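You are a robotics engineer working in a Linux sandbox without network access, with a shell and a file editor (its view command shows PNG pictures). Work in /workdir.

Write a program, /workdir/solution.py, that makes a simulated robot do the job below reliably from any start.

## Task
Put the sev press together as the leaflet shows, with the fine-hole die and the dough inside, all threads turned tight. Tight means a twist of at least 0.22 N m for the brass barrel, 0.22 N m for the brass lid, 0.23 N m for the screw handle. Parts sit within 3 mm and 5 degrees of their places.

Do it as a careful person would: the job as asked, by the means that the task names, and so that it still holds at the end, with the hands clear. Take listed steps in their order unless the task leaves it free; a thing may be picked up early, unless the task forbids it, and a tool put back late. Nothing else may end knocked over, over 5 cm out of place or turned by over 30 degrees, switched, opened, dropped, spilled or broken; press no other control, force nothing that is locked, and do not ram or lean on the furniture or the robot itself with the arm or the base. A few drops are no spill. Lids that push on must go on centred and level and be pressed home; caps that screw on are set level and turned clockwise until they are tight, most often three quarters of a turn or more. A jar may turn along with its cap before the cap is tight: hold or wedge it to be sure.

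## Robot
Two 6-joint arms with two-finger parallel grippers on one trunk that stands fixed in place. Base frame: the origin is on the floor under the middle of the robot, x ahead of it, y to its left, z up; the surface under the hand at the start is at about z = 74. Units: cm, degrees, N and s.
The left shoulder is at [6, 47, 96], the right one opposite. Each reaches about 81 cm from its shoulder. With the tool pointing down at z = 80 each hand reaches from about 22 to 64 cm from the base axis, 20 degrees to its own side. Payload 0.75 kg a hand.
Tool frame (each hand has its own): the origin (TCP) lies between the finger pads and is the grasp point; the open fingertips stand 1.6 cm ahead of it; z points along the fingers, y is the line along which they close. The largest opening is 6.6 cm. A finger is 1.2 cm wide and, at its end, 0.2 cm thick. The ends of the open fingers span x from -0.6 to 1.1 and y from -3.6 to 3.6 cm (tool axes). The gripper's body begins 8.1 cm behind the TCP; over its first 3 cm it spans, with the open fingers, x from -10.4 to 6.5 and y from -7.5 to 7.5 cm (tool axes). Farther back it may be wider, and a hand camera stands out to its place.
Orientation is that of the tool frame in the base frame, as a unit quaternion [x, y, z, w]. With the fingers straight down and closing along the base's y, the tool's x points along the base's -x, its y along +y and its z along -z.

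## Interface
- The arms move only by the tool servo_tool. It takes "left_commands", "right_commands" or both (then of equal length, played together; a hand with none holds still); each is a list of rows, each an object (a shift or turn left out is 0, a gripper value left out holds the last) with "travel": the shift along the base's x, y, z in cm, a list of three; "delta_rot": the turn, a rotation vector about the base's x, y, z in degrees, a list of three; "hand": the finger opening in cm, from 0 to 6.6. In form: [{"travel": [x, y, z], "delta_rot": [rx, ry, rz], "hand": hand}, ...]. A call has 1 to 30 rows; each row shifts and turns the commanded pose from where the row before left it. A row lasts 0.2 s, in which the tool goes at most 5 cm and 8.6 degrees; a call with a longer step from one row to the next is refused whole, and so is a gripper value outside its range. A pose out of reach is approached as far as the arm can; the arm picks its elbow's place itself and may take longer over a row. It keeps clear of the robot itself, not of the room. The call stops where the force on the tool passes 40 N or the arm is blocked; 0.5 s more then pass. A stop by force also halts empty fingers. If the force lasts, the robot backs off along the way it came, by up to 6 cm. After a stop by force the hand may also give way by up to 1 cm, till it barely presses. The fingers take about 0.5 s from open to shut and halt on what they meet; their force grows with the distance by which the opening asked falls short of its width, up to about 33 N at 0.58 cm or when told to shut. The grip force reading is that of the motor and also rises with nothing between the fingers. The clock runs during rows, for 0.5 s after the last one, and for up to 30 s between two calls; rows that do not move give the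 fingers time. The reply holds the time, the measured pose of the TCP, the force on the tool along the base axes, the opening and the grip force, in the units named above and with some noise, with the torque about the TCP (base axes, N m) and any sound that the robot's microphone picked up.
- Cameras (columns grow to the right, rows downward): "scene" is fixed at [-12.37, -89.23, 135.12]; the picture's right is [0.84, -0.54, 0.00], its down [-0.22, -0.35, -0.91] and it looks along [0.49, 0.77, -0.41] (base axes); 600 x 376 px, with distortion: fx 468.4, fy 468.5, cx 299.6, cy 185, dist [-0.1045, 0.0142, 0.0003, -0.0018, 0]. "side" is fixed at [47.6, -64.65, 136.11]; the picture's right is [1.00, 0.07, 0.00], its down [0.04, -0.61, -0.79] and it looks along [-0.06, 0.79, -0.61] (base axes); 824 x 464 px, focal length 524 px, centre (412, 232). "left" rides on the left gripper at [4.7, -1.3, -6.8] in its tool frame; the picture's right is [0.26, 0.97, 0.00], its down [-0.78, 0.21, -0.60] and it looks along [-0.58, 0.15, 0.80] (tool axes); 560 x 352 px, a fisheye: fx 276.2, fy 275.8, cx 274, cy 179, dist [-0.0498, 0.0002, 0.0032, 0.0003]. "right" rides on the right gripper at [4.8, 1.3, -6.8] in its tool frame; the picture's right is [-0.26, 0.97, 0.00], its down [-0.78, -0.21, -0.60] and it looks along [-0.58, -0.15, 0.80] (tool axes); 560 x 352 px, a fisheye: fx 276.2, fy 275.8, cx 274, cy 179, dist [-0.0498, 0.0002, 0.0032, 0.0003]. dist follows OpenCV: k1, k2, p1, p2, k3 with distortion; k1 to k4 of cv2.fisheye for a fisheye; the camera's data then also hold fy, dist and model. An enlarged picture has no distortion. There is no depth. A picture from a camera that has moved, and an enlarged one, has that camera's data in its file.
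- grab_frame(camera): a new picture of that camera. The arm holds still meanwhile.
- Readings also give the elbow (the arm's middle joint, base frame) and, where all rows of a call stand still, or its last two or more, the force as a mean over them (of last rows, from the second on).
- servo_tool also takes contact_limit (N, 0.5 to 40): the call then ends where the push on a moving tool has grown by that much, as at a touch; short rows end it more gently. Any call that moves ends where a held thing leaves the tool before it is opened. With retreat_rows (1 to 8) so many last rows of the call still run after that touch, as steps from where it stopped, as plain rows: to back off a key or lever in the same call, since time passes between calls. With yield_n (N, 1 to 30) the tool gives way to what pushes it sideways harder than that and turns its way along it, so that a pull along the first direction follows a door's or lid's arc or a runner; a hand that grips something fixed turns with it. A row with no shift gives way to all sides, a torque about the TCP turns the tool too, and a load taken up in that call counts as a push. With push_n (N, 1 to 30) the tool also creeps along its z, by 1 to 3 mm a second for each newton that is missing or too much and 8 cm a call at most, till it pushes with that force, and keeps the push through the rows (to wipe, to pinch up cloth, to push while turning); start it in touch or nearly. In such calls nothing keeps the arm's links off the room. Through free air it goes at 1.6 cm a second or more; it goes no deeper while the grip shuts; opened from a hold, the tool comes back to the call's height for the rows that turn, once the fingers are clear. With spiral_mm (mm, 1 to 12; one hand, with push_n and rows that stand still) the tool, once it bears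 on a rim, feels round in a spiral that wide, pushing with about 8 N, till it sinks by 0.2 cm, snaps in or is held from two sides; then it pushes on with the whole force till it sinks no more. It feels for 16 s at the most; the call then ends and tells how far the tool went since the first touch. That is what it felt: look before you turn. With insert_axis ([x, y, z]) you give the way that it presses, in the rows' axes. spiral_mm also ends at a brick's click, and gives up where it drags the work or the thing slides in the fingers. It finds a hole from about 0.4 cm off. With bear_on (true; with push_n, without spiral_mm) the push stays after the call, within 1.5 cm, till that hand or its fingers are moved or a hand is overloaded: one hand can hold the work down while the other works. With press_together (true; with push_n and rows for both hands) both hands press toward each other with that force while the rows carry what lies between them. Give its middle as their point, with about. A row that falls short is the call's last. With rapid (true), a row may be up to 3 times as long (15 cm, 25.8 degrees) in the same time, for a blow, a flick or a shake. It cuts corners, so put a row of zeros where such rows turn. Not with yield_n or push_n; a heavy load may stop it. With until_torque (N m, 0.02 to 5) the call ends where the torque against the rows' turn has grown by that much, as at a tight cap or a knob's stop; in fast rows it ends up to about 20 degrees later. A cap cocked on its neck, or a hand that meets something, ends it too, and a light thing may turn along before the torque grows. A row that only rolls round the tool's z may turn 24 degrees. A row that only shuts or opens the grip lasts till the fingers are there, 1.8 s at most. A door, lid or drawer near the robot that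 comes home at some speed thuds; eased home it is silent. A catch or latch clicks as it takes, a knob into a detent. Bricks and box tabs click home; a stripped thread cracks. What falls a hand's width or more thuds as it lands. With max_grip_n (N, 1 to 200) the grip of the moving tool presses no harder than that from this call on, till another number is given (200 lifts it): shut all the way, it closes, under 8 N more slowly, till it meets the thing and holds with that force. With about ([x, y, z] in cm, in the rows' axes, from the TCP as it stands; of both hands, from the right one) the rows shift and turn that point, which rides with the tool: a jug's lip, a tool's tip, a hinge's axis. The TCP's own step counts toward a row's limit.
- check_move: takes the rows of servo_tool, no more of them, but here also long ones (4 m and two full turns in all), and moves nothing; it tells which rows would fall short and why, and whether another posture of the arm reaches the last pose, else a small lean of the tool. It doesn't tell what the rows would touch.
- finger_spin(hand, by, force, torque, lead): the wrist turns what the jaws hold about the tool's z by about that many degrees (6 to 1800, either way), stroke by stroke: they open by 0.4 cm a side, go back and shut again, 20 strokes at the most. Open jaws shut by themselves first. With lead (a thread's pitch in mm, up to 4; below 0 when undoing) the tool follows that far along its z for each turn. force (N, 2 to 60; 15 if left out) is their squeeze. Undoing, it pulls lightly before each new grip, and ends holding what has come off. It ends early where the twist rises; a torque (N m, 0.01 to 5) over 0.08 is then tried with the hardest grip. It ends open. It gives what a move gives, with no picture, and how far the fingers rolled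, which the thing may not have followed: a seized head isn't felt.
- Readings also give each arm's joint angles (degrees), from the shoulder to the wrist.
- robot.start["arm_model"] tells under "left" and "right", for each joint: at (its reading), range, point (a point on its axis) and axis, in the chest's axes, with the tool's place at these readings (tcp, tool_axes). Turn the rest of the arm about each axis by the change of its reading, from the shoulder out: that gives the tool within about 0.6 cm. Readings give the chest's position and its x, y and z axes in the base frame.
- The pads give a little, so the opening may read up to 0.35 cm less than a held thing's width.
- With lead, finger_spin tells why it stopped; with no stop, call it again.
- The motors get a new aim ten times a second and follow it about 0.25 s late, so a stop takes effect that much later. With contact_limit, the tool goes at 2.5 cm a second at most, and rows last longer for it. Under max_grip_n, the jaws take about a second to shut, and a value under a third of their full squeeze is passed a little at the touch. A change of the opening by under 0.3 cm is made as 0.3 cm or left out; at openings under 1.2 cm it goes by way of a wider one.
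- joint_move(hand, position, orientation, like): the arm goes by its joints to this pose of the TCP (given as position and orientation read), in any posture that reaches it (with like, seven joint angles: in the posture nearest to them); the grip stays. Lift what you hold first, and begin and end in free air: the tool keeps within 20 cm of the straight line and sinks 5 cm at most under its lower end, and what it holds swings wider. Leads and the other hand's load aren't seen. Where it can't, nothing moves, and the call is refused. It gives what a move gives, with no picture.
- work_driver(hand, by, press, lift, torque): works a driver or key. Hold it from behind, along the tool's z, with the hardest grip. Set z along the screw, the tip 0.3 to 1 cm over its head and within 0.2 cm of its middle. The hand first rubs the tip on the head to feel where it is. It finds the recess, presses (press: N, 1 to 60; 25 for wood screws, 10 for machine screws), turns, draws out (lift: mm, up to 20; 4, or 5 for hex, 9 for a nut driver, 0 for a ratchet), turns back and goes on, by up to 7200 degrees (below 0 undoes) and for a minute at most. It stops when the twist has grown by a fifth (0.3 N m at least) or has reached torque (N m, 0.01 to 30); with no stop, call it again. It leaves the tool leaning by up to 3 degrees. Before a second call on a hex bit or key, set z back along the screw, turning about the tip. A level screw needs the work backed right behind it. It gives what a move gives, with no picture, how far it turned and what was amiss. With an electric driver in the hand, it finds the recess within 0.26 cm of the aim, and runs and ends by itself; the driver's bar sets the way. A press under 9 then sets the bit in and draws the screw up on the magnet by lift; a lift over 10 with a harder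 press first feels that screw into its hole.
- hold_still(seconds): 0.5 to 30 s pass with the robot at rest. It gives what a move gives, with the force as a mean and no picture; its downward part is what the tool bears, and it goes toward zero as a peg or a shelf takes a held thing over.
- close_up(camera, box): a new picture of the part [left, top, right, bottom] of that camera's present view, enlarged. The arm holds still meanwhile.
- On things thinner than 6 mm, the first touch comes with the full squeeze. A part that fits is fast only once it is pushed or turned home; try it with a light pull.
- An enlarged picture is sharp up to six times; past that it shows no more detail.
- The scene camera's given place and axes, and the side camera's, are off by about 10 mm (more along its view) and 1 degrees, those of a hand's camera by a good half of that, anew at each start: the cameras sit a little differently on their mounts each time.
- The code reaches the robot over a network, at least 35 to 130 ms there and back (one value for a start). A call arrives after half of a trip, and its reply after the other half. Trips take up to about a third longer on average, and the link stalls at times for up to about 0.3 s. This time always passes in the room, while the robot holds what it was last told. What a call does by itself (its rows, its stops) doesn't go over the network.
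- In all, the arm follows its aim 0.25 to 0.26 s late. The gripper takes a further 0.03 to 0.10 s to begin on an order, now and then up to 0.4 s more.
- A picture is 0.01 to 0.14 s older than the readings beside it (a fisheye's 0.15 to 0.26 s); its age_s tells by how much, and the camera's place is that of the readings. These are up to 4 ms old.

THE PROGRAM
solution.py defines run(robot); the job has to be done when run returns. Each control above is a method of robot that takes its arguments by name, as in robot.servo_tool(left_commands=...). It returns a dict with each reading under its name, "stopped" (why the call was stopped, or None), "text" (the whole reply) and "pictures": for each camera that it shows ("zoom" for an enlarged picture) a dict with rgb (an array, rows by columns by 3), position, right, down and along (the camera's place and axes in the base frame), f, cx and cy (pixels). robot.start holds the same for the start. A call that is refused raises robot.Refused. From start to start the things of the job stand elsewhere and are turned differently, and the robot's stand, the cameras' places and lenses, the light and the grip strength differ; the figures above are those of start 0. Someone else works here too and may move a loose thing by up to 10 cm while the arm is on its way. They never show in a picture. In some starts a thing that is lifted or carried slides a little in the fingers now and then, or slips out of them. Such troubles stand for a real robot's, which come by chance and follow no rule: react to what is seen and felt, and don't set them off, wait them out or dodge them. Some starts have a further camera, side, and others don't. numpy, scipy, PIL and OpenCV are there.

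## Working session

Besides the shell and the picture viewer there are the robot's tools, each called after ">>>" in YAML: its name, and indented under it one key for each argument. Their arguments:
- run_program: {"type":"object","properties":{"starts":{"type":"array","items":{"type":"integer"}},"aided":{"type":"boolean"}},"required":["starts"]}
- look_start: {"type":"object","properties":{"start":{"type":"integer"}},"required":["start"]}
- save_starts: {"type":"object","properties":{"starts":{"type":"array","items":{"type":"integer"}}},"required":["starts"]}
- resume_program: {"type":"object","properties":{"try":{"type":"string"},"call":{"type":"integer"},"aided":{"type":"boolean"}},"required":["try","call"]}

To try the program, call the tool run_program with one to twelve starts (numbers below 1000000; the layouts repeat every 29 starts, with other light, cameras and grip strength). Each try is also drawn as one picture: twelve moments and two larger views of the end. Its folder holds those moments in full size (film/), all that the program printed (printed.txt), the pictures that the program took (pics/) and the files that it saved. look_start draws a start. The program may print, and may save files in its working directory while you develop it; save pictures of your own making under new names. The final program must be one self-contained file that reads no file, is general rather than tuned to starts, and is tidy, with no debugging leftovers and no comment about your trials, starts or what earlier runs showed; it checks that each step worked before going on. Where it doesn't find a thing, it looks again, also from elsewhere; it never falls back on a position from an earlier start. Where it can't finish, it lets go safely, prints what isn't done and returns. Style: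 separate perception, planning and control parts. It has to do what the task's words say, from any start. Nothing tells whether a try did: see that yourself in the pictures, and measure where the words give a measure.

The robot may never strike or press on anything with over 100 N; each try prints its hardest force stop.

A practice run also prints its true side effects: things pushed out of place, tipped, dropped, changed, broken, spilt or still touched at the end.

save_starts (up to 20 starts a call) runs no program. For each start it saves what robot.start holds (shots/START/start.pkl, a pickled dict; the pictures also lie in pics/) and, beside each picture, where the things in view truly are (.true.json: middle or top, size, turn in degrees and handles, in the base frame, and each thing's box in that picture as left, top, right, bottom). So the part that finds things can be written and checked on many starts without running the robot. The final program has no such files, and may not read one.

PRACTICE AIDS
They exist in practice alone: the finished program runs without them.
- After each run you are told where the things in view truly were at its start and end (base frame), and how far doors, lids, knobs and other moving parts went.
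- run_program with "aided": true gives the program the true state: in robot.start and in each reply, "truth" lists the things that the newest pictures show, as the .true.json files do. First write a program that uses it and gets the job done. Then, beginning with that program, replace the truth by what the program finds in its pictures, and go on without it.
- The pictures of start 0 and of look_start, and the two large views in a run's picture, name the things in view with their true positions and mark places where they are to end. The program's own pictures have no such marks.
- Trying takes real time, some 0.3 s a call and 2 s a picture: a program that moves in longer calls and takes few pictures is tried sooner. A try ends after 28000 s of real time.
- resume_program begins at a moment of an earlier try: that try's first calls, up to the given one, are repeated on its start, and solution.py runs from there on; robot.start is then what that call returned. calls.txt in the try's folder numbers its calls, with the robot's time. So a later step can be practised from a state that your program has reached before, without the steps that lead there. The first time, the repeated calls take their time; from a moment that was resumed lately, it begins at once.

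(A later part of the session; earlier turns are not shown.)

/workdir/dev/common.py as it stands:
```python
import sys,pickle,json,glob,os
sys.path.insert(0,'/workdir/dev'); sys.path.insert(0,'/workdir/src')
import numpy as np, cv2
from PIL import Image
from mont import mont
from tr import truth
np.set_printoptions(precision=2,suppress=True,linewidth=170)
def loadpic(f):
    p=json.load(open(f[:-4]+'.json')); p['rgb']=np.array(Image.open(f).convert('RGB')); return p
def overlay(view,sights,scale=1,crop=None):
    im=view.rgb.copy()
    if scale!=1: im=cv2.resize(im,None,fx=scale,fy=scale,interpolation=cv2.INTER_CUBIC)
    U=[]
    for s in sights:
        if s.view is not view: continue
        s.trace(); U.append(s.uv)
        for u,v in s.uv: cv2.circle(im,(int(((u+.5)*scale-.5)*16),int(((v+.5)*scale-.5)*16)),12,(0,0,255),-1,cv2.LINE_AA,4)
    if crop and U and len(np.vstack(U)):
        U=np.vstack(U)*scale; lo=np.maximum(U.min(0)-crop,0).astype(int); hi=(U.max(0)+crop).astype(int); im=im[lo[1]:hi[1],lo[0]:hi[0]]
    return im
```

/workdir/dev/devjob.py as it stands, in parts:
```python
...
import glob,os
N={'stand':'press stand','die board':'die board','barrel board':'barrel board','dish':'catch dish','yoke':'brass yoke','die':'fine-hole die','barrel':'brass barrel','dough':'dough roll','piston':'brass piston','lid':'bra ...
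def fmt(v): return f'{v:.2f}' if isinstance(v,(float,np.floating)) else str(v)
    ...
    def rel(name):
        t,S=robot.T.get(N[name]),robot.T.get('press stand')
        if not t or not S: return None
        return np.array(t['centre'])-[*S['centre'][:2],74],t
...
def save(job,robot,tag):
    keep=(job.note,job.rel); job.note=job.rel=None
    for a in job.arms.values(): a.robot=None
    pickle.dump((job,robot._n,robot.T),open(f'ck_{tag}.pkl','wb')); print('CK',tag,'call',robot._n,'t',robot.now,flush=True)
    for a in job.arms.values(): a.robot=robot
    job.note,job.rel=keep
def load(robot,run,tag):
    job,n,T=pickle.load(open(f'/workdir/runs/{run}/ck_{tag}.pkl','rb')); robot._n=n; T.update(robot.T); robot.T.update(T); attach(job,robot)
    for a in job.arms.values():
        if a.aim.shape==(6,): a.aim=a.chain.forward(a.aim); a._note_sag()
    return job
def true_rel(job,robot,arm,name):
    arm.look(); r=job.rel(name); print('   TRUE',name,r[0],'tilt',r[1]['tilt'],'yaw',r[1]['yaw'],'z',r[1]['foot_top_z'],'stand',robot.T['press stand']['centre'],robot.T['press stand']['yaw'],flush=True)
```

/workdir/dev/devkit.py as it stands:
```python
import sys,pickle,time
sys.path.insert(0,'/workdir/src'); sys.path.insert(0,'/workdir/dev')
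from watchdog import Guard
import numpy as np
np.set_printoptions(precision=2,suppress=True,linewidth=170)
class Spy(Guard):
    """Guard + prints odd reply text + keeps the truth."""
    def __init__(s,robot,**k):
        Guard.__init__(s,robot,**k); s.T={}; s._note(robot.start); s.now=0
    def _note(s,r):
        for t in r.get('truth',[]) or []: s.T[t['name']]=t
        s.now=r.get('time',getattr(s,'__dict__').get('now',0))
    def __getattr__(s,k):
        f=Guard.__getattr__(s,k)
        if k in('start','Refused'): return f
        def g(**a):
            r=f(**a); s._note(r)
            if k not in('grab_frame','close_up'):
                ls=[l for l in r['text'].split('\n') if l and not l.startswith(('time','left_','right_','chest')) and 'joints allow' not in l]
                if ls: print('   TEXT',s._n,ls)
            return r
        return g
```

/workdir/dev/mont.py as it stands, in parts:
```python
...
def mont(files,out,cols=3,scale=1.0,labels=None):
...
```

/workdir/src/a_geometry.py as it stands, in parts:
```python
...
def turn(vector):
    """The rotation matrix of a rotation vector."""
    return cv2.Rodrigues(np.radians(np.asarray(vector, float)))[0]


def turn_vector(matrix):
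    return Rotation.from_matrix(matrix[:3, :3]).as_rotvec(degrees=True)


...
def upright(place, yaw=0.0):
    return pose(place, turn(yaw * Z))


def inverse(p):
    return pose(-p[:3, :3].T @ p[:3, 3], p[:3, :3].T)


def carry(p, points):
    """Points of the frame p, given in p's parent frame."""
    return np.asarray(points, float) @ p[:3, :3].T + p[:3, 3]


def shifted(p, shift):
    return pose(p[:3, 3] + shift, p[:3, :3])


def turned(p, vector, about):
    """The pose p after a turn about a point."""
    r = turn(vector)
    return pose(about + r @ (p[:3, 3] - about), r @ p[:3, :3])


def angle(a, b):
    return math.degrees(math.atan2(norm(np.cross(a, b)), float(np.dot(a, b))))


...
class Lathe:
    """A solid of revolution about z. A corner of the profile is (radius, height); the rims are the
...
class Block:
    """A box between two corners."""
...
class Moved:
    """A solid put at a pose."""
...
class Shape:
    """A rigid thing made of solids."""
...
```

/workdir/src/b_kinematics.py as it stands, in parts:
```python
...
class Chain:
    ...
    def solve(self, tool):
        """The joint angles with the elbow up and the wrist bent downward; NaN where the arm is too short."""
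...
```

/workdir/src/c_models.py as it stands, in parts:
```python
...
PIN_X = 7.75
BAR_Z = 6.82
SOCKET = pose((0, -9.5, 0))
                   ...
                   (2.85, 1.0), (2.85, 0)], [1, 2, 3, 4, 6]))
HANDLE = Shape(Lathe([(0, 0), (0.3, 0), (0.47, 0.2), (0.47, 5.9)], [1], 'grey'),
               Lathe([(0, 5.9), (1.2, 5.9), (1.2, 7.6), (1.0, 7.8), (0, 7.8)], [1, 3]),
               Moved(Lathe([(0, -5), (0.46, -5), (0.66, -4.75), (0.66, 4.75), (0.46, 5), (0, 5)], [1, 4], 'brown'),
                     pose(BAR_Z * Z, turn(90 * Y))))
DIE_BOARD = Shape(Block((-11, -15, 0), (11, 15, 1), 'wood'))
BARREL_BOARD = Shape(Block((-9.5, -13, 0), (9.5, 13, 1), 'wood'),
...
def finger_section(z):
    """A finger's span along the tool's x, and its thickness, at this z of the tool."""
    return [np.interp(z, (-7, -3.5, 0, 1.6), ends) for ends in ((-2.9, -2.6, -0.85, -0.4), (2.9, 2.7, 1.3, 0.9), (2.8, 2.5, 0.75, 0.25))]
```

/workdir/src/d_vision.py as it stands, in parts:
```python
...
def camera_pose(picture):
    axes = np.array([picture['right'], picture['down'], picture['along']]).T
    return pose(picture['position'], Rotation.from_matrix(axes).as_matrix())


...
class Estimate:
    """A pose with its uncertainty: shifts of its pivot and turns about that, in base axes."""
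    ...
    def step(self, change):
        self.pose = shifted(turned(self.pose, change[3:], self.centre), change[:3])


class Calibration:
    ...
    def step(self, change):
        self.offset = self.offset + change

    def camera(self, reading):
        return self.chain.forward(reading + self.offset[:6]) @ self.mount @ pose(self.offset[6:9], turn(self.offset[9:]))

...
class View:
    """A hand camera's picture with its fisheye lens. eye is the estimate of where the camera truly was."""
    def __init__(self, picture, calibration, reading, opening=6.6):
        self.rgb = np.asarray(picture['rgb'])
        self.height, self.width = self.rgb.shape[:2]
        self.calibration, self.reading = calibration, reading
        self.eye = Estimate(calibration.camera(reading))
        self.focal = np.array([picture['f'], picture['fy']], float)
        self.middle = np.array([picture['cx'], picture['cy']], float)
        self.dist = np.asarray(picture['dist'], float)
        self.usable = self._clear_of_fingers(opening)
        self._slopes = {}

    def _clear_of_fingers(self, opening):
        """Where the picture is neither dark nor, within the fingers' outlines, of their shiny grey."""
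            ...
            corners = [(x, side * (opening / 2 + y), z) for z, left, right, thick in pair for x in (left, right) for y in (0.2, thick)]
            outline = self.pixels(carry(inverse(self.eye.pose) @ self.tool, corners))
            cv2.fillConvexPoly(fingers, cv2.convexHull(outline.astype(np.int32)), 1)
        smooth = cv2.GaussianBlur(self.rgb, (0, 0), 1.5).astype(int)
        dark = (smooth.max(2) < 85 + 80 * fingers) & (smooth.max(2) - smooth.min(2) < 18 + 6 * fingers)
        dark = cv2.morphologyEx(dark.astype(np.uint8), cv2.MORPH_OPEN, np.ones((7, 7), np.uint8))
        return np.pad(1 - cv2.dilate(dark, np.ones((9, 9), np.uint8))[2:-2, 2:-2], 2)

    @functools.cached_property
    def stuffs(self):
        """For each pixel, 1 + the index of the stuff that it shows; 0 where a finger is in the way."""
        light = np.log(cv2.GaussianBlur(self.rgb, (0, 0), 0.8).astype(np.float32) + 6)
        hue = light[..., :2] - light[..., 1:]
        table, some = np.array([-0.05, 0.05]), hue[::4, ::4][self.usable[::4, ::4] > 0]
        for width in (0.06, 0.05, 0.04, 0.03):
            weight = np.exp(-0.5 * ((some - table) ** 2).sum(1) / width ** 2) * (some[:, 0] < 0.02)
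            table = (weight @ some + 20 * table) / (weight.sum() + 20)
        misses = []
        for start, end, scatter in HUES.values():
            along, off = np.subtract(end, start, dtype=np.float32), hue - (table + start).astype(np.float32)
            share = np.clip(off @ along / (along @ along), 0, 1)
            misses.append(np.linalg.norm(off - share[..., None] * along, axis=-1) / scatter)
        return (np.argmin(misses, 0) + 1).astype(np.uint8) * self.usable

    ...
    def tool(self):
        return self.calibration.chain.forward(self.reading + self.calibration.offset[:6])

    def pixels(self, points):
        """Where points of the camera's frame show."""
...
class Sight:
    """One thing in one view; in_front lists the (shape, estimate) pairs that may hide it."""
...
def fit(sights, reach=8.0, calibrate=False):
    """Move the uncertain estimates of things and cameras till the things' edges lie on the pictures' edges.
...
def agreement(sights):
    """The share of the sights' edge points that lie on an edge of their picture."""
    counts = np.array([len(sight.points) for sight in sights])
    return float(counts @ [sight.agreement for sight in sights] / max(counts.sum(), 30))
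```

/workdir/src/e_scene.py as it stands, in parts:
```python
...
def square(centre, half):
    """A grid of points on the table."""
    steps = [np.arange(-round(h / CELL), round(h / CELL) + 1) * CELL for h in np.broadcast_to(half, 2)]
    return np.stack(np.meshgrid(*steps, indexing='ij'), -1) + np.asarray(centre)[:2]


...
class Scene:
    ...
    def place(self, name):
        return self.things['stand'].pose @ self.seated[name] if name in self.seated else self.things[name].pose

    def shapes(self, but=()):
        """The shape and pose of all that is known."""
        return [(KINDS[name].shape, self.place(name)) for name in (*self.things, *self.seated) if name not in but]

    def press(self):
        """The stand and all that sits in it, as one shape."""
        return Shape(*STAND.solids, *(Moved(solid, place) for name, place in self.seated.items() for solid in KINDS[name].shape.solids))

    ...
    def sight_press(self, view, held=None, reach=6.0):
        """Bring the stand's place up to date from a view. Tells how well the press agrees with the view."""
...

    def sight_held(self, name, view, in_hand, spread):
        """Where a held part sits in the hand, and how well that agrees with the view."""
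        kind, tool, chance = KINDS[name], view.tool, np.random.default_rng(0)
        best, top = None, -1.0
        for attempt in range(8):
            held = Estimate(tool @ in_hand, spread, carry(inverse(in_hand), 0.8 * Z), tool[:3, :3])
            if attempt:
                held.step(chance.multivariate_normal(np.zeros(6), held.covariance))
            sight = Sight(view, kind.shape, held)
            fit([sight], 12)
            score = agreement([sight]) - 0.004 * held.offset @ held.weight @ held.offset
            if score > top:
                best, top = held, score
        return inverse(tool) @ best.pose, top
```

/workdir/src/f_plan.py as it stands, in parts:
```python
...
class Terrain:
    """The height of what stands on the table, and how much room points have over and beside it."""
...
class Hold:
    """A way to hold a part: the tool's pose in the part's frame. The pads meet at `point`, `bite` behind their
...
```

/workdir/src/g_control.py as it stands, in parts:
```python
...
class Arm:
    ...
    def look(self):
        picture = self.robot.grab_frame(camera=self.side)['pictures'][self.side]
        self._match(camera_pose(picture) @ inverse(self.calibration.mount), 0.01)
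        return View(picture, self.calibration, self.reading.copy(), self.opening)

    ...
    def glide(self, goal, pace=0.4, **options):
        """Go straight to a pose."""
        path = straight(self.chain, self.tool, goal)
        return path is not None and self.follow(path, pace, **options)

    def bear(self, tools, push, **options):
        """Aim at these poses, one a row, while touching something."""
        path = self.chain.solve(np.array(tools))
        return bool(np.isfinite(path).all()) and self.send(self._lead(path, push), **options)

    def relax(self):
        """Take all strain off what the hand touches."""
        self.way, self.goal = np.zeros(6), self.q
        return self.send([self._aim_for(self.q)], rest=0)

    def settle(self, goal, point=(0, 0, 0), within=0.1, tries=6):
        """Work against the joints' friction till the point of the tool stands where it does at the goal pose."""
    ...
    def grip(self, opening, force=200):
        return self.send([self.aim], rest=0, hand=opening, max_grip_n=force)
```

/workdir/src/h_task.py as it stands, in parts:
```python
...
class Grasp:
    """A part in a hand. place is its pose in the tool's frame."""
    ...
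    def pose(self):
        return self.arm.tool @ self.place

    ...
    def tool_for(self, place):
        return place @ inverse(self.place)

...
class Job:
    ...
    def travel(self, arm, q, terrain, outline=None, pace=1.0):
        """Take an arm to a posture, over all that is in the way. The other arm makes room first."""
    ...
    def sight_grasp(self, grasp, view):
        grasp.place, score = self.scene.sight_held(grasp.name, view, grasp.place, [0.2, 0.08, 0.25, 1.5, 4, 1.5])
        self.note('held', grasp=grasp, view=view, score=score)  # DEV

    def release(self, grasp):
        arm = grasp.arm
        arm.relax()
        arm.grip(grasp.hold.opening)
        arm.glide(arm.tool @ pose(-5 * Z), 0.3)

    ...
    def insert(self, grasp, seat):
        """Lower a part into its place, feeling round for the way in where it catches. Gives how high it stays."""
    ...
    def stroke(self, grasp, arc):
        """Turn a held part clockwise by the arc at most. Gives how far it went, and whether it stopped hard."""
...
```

View /tmp/m.png

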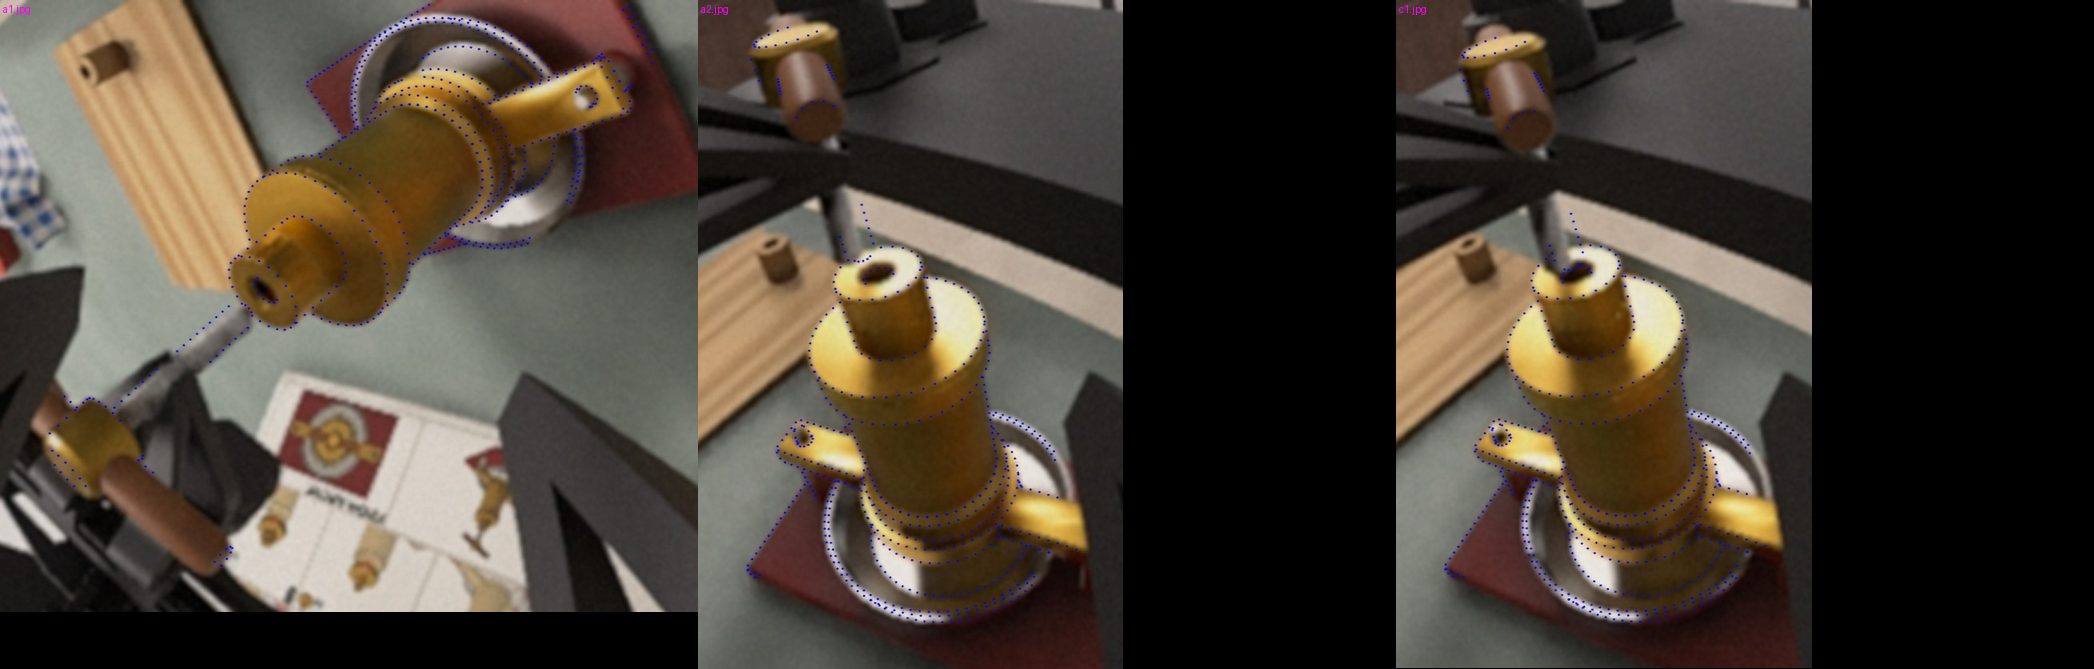

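```bash
cd /workdir; ls runs/028_start24/pics | grep png | tr '\n' ' '; python3 - <<'E'
import re
p='/workdir/src/d_vision.py'; s=open(p).read()
old=s[s.index("        self.usable = self._clear_of_fingers(opening)"):s.index("    @functools.cached_property\n    def stuffs")]
new='''        self.usable, self.lit = self._masks(opening)
        self._slopes = {}

    def _masks(self, opening):
        """Where the picture is clear of the hand's own fingers and of the lens's rim; and where it is not dark."""
        fingers = np.zeros(self.rgb.shape[:2], np.uint8)
        sections = [(z, *finger_section(z)) for z in np.linspace(1.6, -6.4, 11)]
        for side, pair in itertools.product((-1, 1), zip(sections, sections[1:])):
            corners = [(x, side * (opening / 2 + y), z) for z, left, right, thick in pair for x in (left, right) for y in (0.2, thick)]
            outline = self.pixels(carry(inverse(self.eye.pose) @ self.tool, corners))
            cv2.fillConvexPoly(fingers, cv2.convexHull(outline.astype(np.int32)), 1)
        smooth = cv2.GaussianBlur(self.rgb, (0, 0), 1.5).astype(int)
        dark = (smooth.max(2) < 85 + 80 * fingers) & (smooth.max(2) - smooth.min(2) < 18 + 6 * fingers)
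        dark = cv2.morphologyEx(dark.astype(np.uint8), cv2.MORPH_OPEN, np.ones((7, 7), np.uint8))
        rows, columns = np.indices(fingers.shape)
        rim = np.hypot(columns - self.middle[0], rows - self.middle[1]) > 0.95 * self.focal[0]
        blind = dark * (cv2.dilate(fingers, np.ones((31, 31), np.uint8)) | rim)
        return [np.pad(1 - cv2.dilate(mask, np.ones((9, 9), np.uint8))[2:-2, 2:-2], 2) for mask in (blind, dark)]

'''
s=s.replace(old,new).replace("hue[::4, ::4][self.usable[::4, ::4] > 0]","hue[::4, ::4][self.lit[::4, ::4] > 0]").replace("astype(np.uint8) * self.usable","astype(np.uint8) * self.lit")
s=s.replace("0 where a finger is in the way","0 where it is dark or a finger is in the way")
open(p,'w').write(s)
E
cat > dev/offv.py <<'E'
from common import *
from devjob import *
def ck(run,tag):
    return pickle.load(open(f'/workdir/runs/{run}/ck_{tag}.pkl','rb'))[0]
def views(job,run,opening={}):
    V=[]
    for f in sorted(glob.glob(f'/workdir/runs/{run}/pics/*.png'),key=lambda f:int(os.path.basename(f).split('_')[0])):
        h=f[:-4].split('_')[-1]
        if h not in job.arms: continue
        p=loadpic(f); c=job.arms[h].calibration; q=c.chain.solve(camera_pose(p)@inverse(c.mount))
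        v=View(p,c,q,opening.get(h,6.6)); v.side=h; v.file=f; V.append(v)
    return V
E
cat > dev/hf.py <<'E'
from offv import *
job=ck('028_start24','lined'); V=views(job,'028_start24',{'right':.9}); print([(i,v.side) for i,v in enumerate(V)])
ims=[]
for v in V[:3]:
    im=v.rgb.copy(); im[v.usable==0]//=2; im[v.usable==0,0]+=100; ims.append(im)
mont(ims,'/tmp/m.png',3,1)
E
cd dev; timeout 100 python3 hf.py
```

```text
708_right.png 710_left.png 712_left.png 713_right.png 715_right.png 716_left.png 724_right.png 725_left.png 727_right.png 729_right.png 731_right.png 734_right.png 736_right.png 737_right.png 738_left.png [(0, 'right'), (1, 'left'), (2, 'left'), (3, 'right'), (4, 'right'), (5, 'left'), (6, 'right'), (7, 'left'), (8, 'right'), (9, 'right'), (10, 'right'), (11, 'right'), (12, 'right'), (13, 'right'), (14, 'left')]
```

View /tmp/m.png

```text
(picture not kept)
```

```bash
cd /workdir
cat > dev/hf.py <<'E'
from offv import *
job=ck('028_start24','lined'); V=views(job,'028_start24',{'right':.9}); sc=job.scene; g=job.g
def handle(rs=.47,z0=5.9,rh=1.2,zc=7.6,rc=1.0,bz=6.82,br=.66,bc=.25,brc=.46,tr=.3,tz=.2):
    return Shape(Lathe([(0,0),(tr,0),(rs,tz),(rs,z0)],[1],'grey'),Lathe([(0,z0),(rh,z0),(rh,zc),(rc,7.8),(0,7.8)],[1,2,3]),
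      Moved(Lathe([(0,-5),(brc,-5),(br,-5+bc),(br,5-bc),(brc,5),(0,5)],[1,4],'brown'),pose(bz*Z,turn(90*Y))))
FING=Shape(Block((-.9,-1.3,-1),(1.4,1.3,1.7)),Block((-1.8,-2.2,-3),(2.1,2.2,-1)))
def joint(own,others,shape,tries=8,place=None):
    stand=Estimate(sc.place('stand'),[.3,.3,.1,.15,.15,1.5],8*Z); press=sc.press()
    p0=own.tool@g.place if place is None else place
    for v in others: v.eye=Estimate(v.calibration.camera(v.reading),[.3]*3+[.4]*3)
    P=[Sight(v,press,stand,[(shape,Estimate(p0))]) for v in [own]+others]; fit(P,8)
    for v in others: v.eye=Estimate(v.eye.pose)
    rng=np.random.default_rng(0); res=[]
    for k in range(tries):
        held=Estimate(p0,[.3]*3+[4]*3,5*Z)
        if k: held.step(rng.normal(size=6)*[.1,.1,.1,3,3,3])
        S=[Sight(v,shape,held,[(press,stand)]+([(FING,Estimate(own.tool))] if v is not own else [])) for v in [own]+others]; fit(S,8 if place is None else 4)
        res.append((agreement(S),held,S))
    res.sort(key=lambda r:-r[0])
    return res,stand,P
if __name__=='__main__':
  for own,oth in((3,[1,2]),(4,[5]),(6,[7])):
    res,stand,P=joint(V[own],[V[i] for i in oth],handle())
    for a,h,S in res[:8:2]: print(own,round(a,2),[round(s.agreement,2) for s in S],'tip',h.pose[:3,3]-carry(stand.pose,17.2*Z),'axis',h.pose[:3,2],round(angle(h.pose[:3,2],Z),1),'c',carry(h.pose,3.9*Z)-stand.pose[:3,3])
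    if own==3: mont([overlay(s.view,[s],3 if s.view.side=='right' else 4,25) for s in res[0][2]],'/tmp/m.png',3,.65)
E
cd dev; timeout 200 python3 hf.py
```

```text
3 0.51 [0.5, 0.4, 0.65] tip [ 0.55 -0.39  0.7 ] axis [-0.05  0.04  1.  ] 3.5 c [ 0.35 -0.24 21.79]
3 0.49 [0.53, 0.39, 0.52] tip [ 0.14 -0.26  0.75] axis [0.   0.02 1.  ] 1.1 c [ 0.15 -0.17 21.84]
3 0.49 [0.53, 0.37, 0.53] tip [ 0.14 -0.25  0.75] axis [0.   0.02 1.  ] 1.0 c [ 0.14 -0.17 21.85]
3 0.49 [0.53, 0.37, 0.52] tip [ 0.14 -0.26  0.75] axis [0.   0.02 1.  ] 1.1 c [ 0.14 -0.17 21.85]
4 0.56 [0.52, 0.65] tip [ 0.31 -0.13  0.26] axis [-0.05  0.02  1.  ] 3.3 c [ 0.08 -0.05 21.35]
4 0.54 [0.54, 0.52] tip [-0.14 -0.    0.31] axis [0.01 0.   1.  ] 0.4 c [-0.13  0.01 21.41]
4 0.54 [0.54, 0.52] tip [-0.14 -0.    0.31] axis [0.01 0.   1.  ] 0.4 c [-0.13  0.01 21.41]
4 0.53 [0.54, 0.52] tip [-0.14 -0.    0.31] axis [0.01 0.   1.  ] 0.4 c [-0.13  0.01 21.41]
6 0.54 [0.54, 0.52] tip [-0.   -0.02  0.26] axis [ 0. -0.  1.] 0.2 c [ 0.   -0.02 21.36]
6 0.54 [0.54, 0.52] tip [-0.   -0.02  0.26] axis [ 0. -0.  1.] 0.2 c [ 0.   -0.02 21.36]
6 0.53 [0.54, 0.52] tip [-0.   -0.02  0.26] axis [ 0. -0.  1.] 0.2 c [ 0.   -0.01 21.36]
6 0.53 [0.51, 0.59] tip [ 0.43 -0.17  0.22] axis [-0.05  0.02  1.  ] 3.1 c [ 0.22 -0.09 21.31]
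```

View /tmp/m.png

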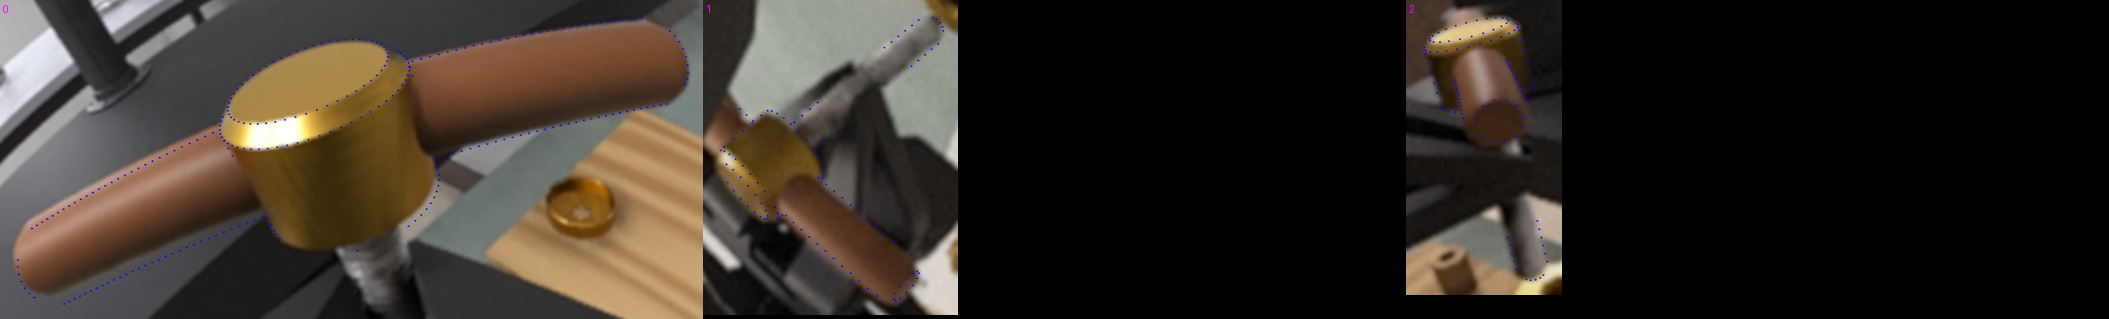

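```bash
cd /workdir/dev; cat > hf2.py <<'E'
from hf import *
own,others=V[3],[V[1],V[2]]
P=dict(rs=.47,z0=6.0,rh=1.2,zc=7.6,rc=1.0,bz=6.9,br=.65,bc=.2,brc=.45,tr=.3,tz=.2)
res,stand,_=joint(own,others,handle(**P),24); best=res[0][1].pose; press=sc.press()
def score(P,p0):
    shape=handle(**P); held=Estimate(p0,[.3]*3+[4]*3,5*Z)
    S=[Sight(v,shape,held,[(press,stand)]+([(FING,Estimate(own.tool))] if v is not own else [])) for v in [own]+others]; fit(S,6)
    return agreement(S),held.pose,S
top,best,S=score(P,best); print(top)
for rnd,d in enumerate((.1,.05,.025)):
    for k in P:
        for sg in(1,-1):
            for _ in range(4):
                Q=dict(P); Q[k]+=sg*d; a,p,s=score(Q,best)
                if a>top+.001: top,best,P,S=a,p,Q,s
                else: break
    print(round(top,3),{k:round(v,3) for k,v in P.items()},best[:3,2],carry(best,3.9*Z)-stand.pose[:3,3],[round(s.agreement,2) for s in S],flush=True)
mont([overlay(s.view,[s],3 if s.view.side=='right' else 6,25) for s in S],'/tmp/m.png',3,.6)
E
timeout 400 python3 hf2.py
```

```text
0.6739361340123928
0.674 {'rs': 0.47, 'z0': 6.0, 'rh': 1.2, 'zc': 7.6, 'rc': 1.0, 'bz': 6.9, 'br': 0.65, 'bc': 0.2, 'brc': 0.45, 'tr': 0.3, 'tz': 0.2} [-0.05  0.05  1.  ] [ 0.3  -0.28 21.78] [0.74, 0.5, 0.7]
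0.68 {'rs': 0.47, 'z0': 6.0, 'rh': 1.2, 'zc': 7.6, 'rc': 1.0, 'bz': 6.9, 'br': 0.65, 'bc': 0.25, 'brc': 0.45, 'tr': 0.3, 'tz': 0.25} [-0.05  0.05  1.  ] [ 0.3  -0.28 21.78] [0.74, 0.51, 0.7]
0.695 {'rs': 0.47, 'z0': 6.0, 'rh': 1.2, 'zc': 7.575, 'rc': 1.0, 'bz': 6.925, 'br': 0.65, 'bc': 0.25, 'brc': 0.475, 'tr': 0.3, 'tz': 0.25} [-0.05  0.06  1.  ] [ 0.32 -0.3  21.76] [0.77, 0.48, 0.74]
```

View /tmp/m.png

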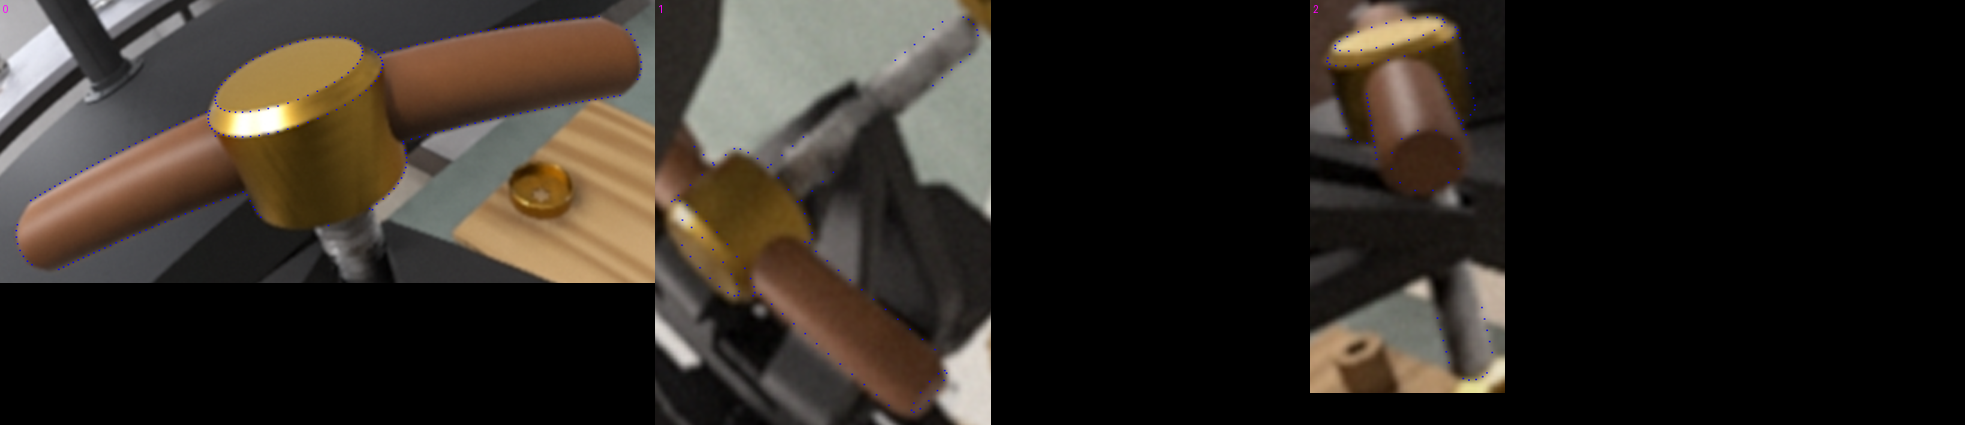

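```bash
cd /workdir; python3 - <<'E'
p='/workdir/src/c_models.py'; s=open(p).read()
s=s.replace("BAR_Z = 6.82","BAR_Z = 6.9")
old=s[s.index("HANDLE = Shape("):s.index("DIE_BOARD = ")]
new='''HANDLE = Shape(Lathe([(0, 0), (0.3, 0), (0.45, 0.2), (0.45, 6.0)], [1], 'grey'),
               Lathe([(0, 6.0), (1.2, 6.0), (1.2, 7.58), (1.0, 7.8), (0, 7.8)], [1, 2, 3]),
               Moved(Lathe([(0, -5), (0.46, -5), (0.65, -4.77), (0.65, 4.77), (0.46, 5), (0, 5)], [1, 4], 'brown'),
                     pose(BAR_Z * Z, turn(90 * Y))))
'''
open(p,'w').write(s.replace(old,new))
E
cd dev; cat > hf3.py <<'E'
from hf import *
import time
def held_fit(own,n,extra=[],stand=None):
    p0=own.tool@inverse(g.hold.tool); rng=np.random.default_rng(0); res=[]
    for k in range(n):
        held=Estimate(p0,[.15,.15,.25,4,4,8],3.5*Z,p0[:3,:3])
        if k: held.step(rng.multivariate_normal(np.zeros(6),held.covariance))
        S=[Sight(own,HANDLE,held)]+[Sight(v,HANDLE,held,[(sc.press(),stand),(FING,Estimate(own.tool))]) for v in extra]; fit(S,20); res.append((agreement(S),held))
    return sorted(res,key=lambda r:-r[0])
for own,oth in((3,[1,2]),(4,[5]),(6,[7])):
    t=time.time(); R=held_fit(V[own],10); t=time.time()-t
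    print([round(r[0],2) for r in R],t)
    _,stand,P=joint(V[own],[V[i] for i in oth],HANDLE,1,R[0][1].pose)
    def pr(tag,h,stand): print(own,tag,'tip',h.pose[:3,3]-carry(stand.pose,17.2*Z),'axis',h.pose[:3,2],round(angle(h.pose[:3,2],Z),1),'c',carry(h.pose,3.9*Z)-stand.pose[:3,3],'stand',carry(stand.pose,17.2*Z))
    pr('own handle, joint stand',R[0][1],stand)
    s2=Estimate(sc.place('stand'),[.3,.3,.08,.15,.15,1.5],8*Z); fit([Sight(V[own],sc.press(),s2,[(HANDLE,R[0][1])])],6); pr('own both',R[0][1],s2)
    pr('joint',held_fit(V[own],10,[V[i] for i in oth],stand)[0][1],stand)
    d=inverse(V[own].tool)@R[0][1].pose@g.hold.tool; print('   inhand',carry(d,g.hold.pinch)-g.hold.pinch,turn_vector(d))
print(ck('026_start24','over').scene.place('stand')[:3,3])
E
timeout 400 python3 hf3.py
```

```text
[0.81, 0.79, 0.79, 0.79, 0.79, 0.79, 0.38, 0.37, 0.22, 0.19] 0.17562055587768555
3 own handle, joint stand tip [ 0.43 -0.39  0.64] axis [-0.05  0.04  1.  ] 3.6 c [ 0.24 -0.22 21.73] stand [36.78 -4.96 91.14]
3 own both tip [ 0.42 -0.41  0.64] axis [-0.05  0.04  1.  ] 3.6 c [ 0.22 -0.22 21.74] stand [36.8  -4.94 91.14]
3 joint tip [ 0.5  -0.49  0.69] axis [-0.05  0.05  1.  ] 4.0 c [ 0.3  -0.28 21.78] stand [36.78 -4.96 91.14]
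   inhand [ 0.05  0.04 -0.13] [ 3.98 -5.77 -1.94]
[0.79, 0.79, 0.79, 0.79, 0.37, 0.28, 0.26, 0.19, 0.19, 0.18] 0.1716461181640625
4 own handle, joint stand tip [ 0.17 -0.18  0.23] axis [-0.04  0.03  1.  ] 3.0 c [-0.01 -0.06 21.32] stand [36.78 -4.98 91.15]
4 own both tip [ 0.17 -0.18  0.24] axis [-0.04  0.03  1.  ] 3.0 c [-0.   -0.06 21.33] stand [36.78 -4.98 91.14]
4 joint tip [ 0.23 -0.22  0.25] axis [-0.05  0.03  1.  ] 3.3 c [ 0.03 -0.09 21.34] stand [36.78 -4.98 91.15]
   inhand [ 0.05  0.02 -0.17] [ 4.65 -5.87 -1.84]
[0.79, 0.79, 0.79, 0.79, 0.63, 0.41, 0.34, 0.25, 0.17, 0.14] 0.18506312370300293
6 own handle, joint stand tip [ 0.3  -0.22  0.18] axis [-0.04  0.03  1.  ] 3.0 c [ 0.12 -0.1  21.28] stand [36.73 -5.04 91.15]
6 own both tip [ 0.3  -0.22  0.19] axis [-0.04  0.03  1.  ] 3.0 c [ 0.12 -0.1  21.28] stand [36.73 -5.03 91.14]
6 joint tip [ 0.37 -0.25  0.21] axis [-0.05  0.03  1.  ] 3.2 c [ 0.17 -0.12 21.3 ] stand [36.73 -5.04 91.15]
   inhand [ 0.05  0.02 -0.17] [ 4.83 -5.85 -1.85]
[36.6  -4.88 74.  ]
```

```bash
cd /workdir
python3 - <<'E'
p='/workdir/src/e_scene.py'; s=open(p).read()
old=s[s.index("    def sight_held"):]
new='''    def sight_held(self, name, view, in_hand, pinch):
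        """Where a held part sits in the hand, and how well that agrees with the view.
        Between the pads it can slide, swing about their line, and spin about its own axis."""
        kind, tool, chance = KINDS[name], view.tool, np.random.default_rng(0)
        spin = np.r_[0, 0, 0, in_hand[:3, 2]]
        spread = np.diag(np.square([0.25, 0.08, 0.25, 1.5, 5, 1.5])) + 6 ** 2 * np.outer(spin, spin)
        best, top = None, -1.0
        for attempt in range(24):
            held = Estimate(tool @ in_hand, spread, carry(inverse(in_hand), pinch), tool[:3, :3])
            if attempt:
                held.step(chance.multivariate_normal(np.zeros(6), held.covariance))
            sight = Sight(view, kind.shape, held)
            fit([sight], (8, 16)[attempt % 2])
            score = agreement([sight]) - 0.004 * held.offset @ held.weight @ held.offset
            if score > top:
                best, top = held, score
        return inverse(tool) @ best.pose, top
'''
open(p,'w').write(s.replace(old,new))
p='/workdir/src/h_task.py'; s=open(p).read()
s=s.replace("grasp.place, [0.2, 0.08, 0.25, 1.5, 4, 1.5])","grasp.place, grasp.hold.pinch)")
open(p,'w').write(s)
E
cat > solution.py <<'E'
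import sys; sys.path.insert(0,'/workdir/dev')
from devjob import *
def run(robot):
    robot=Spy(robot,total=1500); job=load(robot,'028_start24','lined'); sc=job.scene; name='handle'; g=job.g; arm=g.arm; seat=job.seat
    g.part=PARTS[name]
    def rep(t):
        arm.look(); r=job.rel(name)
        print(t,'M',arm.torque,'F',arm.force,'| true',r[0].round(1),r[1]['tilt'],r[1]['yaw'],r[1]['foot_top_z'],'lid',robot.T['brass lid']['yaw'],flush=True)
    for k in range(3):
        view=arm.look(); job.sight_grasp(g,view); score=sc.sight_press(view,(HANDLE,Estimate(g.pose)))
        print('  tip',g.pose[:3,3]-carry(sc.place('stand'),17.2*Z),g.pose[:3,2])
        if k==2: break
        goal=g.tool_for(shifted(sc.place('stand')@seat,2.15*Z))
        arm.glide(goal,0.15); print(arm.settle(goal,g.foot,0.05))
    save(job,robot,'lined')
    job.note=lambda *a,**k: None
    place=sc.place('stand')@seat
    for h in (1.5,1.0,0.5,0.2,0,-.4):
        arm.bear([g.tool_for(shifted(place,h*Z))],((0,0,0),g.foot)); got=g.pose[2,3]-place[2,3]; rep(f'down {h} {got:.2f}')
        if got>h+.5: break
    save(job,robot,'down')
E
```

```text
(no output)
```

>>> resume_program:
  try: "028_start24"
  call: 661
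  aided: true

```text
start 24: the program ran to its end; ended at 880 s after 17 calls; force stops 0; side effects: press screw is still touched; picture: runs/029_start24/film.png
truly, at the start (base frame, cm): press stand middle [36.4, -5.0, 77.2], turned -71.0 degrees; catch dish middle [38.8, 22.6, 76.3], turned -90.0 degrees; brass yoke middle [50.3, 19.1, 76.2], turned -90.0 degrees; fine-hole die middle [23.2, 27.0, 75.4], turned -13.0 degrees; dough roll middle [45.7, -43.9, 76.8], turned 26.0 degrees; brass piston middle [36.6, -27.4, 76.7], turned -89.0 degrees; brass barrel middle [45.1, -32.9, 78.0], turned -139.0 degrees; brass lid middle [36.1, -36.9, 77.0], turned -89.0 degrees; screw handle middle [25.9, -27.9, 76.2], turned 120.0 degrees; barrel board middle [37.2, -32.4, 76.1], turned -89.0 degrees; star die middle [27.5, 15.0, 75.7], turned -90.0 degrees; napkin middle [35.6, -67.9, 75.5], its own corners [[38.2, -65.4, 74.0], [42.6, -71.4, 75.9], [37.0, -81.0, 74.1], [24.5, -58.9, 74.1]], 38% lying open; die board middle [39.3, 19.1, 74.5], turned -90.0 degrees
truly, at the end (base frame, cm): press stand middle [36.4, -5.0, 77.2], turned -71.0 degrees; catch dish middle [36.4, -4.9, 76.5], turned 105.0 degrees; brass yoke middle [36.4, -5.0, 79.6], turned -72.0 degrees; brass barrel middle [36.4, -5.0, 83.9], turned -142.0 degrees; brass lid middle [36.4, -5.0, 89.2], turned 67.0 degrees; screw handle middle [36.4, -5.0, 94.4], turned -121.0 degrees; die board middle [39.3, 19.1, 74.5], turned -90.0 degrees; star die middle [27.5, 15.0, 75.7], turned -90.0 degrees; leaflet middle [68.8, -10.4, 87.3], turned -90.0 degrees; barrel board middle [37.2, -32.4, 76.1], turned -89.0 degrees
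662 held score=0.79 handle at [ 0.13 -0.11 21.31] tilt 3.1 | err [-0.07  0.09  0.01] truetilt 3 inhand [ 0.05  0.02 -0.18] [ 4.9  -5.96 -1.84]
  tip [ 0.26 -0.27  0.16] [-0.04  0.03  1.  ]
0.04973900573759294
664 held score=0.75 handle at [-0.04  0.01 21.46] tilt 0.2 | err [-0.04  0.01 -0.04] truetilt 0 inhand [ 0.05  0.02 -0.21] [ 4.95 -6.13 -1.87]
  tip [-0.02  0.02  0.37] [-0. -0.  1.]
0.12711262271307416
672 held score=0.75 handle at [-0.16 -0.06 21.26] tilt 0.0 | err [-0.06  0.04 -0.04] truetilt 0 inhand [ 0.05  0.03 -0.21] [ 4.94 -6.15 -1.89]
  tip [-0.15 -0.02  0.17] [-0.  0.  1.]
CK lined call 672 t 877.0
down 1.5 1.72 M [-0.12  0.    0.04] F [1.5 0.  0.4] | true [ 0.  -0.1 21. ] 0 -121.0 [91.1, 99.0] lid 67.0
down 1.0 1.39 M [-0.07  0.05  0.06] F [1.2 2.2 2.1] | true [ 0.  -0.1 20.7] 1 -121.0 [90.7, 98.6] lid 67.0
down 0.5 1.05 M [-0.19 -0.01  0.  ] F [-1.7 -1.2  3.3] | true [ 0.   0.  20.4] 0 -121.0 [90.4, 98.3] lid 67.0
CK down call 678 t 880.4
```

```bash
cd /workdir; cat > solution.py <<'E'
import sys; sys.path.insert(0,'/workdir/dev')
from devjob import *
def run(robot):
    robot=Spy(robot,total=1500); job=load(robot,'029_start24','down'); sc=job.scene; name='handle'; g=job.g; arm=g.arm; seat=job.seat
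    def rep(t):
        arm.look(); r=job.rel(name)
        print(t,'M',arm.torque,'F',arm.force,'| true',r[0].round(1),r[1]['tilt'],r[1]['yaw'],r[1]['foot_top_z'],'lid',robot.T['brass lid']['yaw'],'pis',robot.T.get('brass piston',{}).get('foot_top_z'),flush=True)
    job.note=lambda *a,**k: None
    place=sc.place('stand')@seat
    for h in (0.2,-.2,-.6):
        arm.bear([g.tool_for(shifted(place,h*Z))],((0,0,0),g.foot)); got=g.pose[2,3]-place[2,3]; rep(f'down {h} {got:.2f}')
    job.release(g); rep('released'); yaw=robot.T['screw handle']['yaw']; sc.seated['handle']=inverse(sc.place('stand'))@upright((*sc.place('stand')[:2,3],robot.T['screw handle']['foot_top_z'][0]),yaw)
    save(job,robot,'in')
    hold=Hold(BAR_Z*Z,2.4,0,0.7)
    for k in range(14):
        yaw=robot.T['screw handle']['yaw']; z=robot.T['screw handle']['foot_top_z'][0]
        sc.seated['handle']=inverse(sc.place('stand'))@upright((*sc.place('stand')[:2,3],z),yaw)
        opts=[sc.place('handle')@upright((0,0,0),a)@hold.tool for a in(0,180)]; q=arm.chain.solve(np.array(opts)); q2=arm.chain.solve(np.array([turned(o,-10*Z,o[:3,3]) for o in opts]))
        sgn=np.sign(q2[0,5]-q[0,5]); i=np.argmin(np.where(np.abs(q[:,5])<168,q[:,5]*sgn,999)); tool=opts[i]
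        job.travel(arm,arm.chain.solve(tool@pose(-3.5*Z)),Terrain(sc.shapes())); arm.grip(4.6); arm.glide(tool,.3); arm.settle(tool,hold.pinch,.12); arm.grip(0)
        G=Grasp(arm,'handle',hold); w,stop=job.stroke(G,180); rep(f'stroke {k} open {G.width} q6 {q[i,5]:.0f} went {w:.0f} {stop}')
        if stop:
            for _ in range(2): w,stop=job.stroke(G,30); rep(f'   again {w:.0f} {stop}')
            if stop: break
        arm.relax(); arm.grip(4.6); arm.glide(arm.tool@pose(-3.5*Z),.4)
    job.release(G); rep('end')
    save(job,robot,'tight')
E
```

```text
(no output)
```

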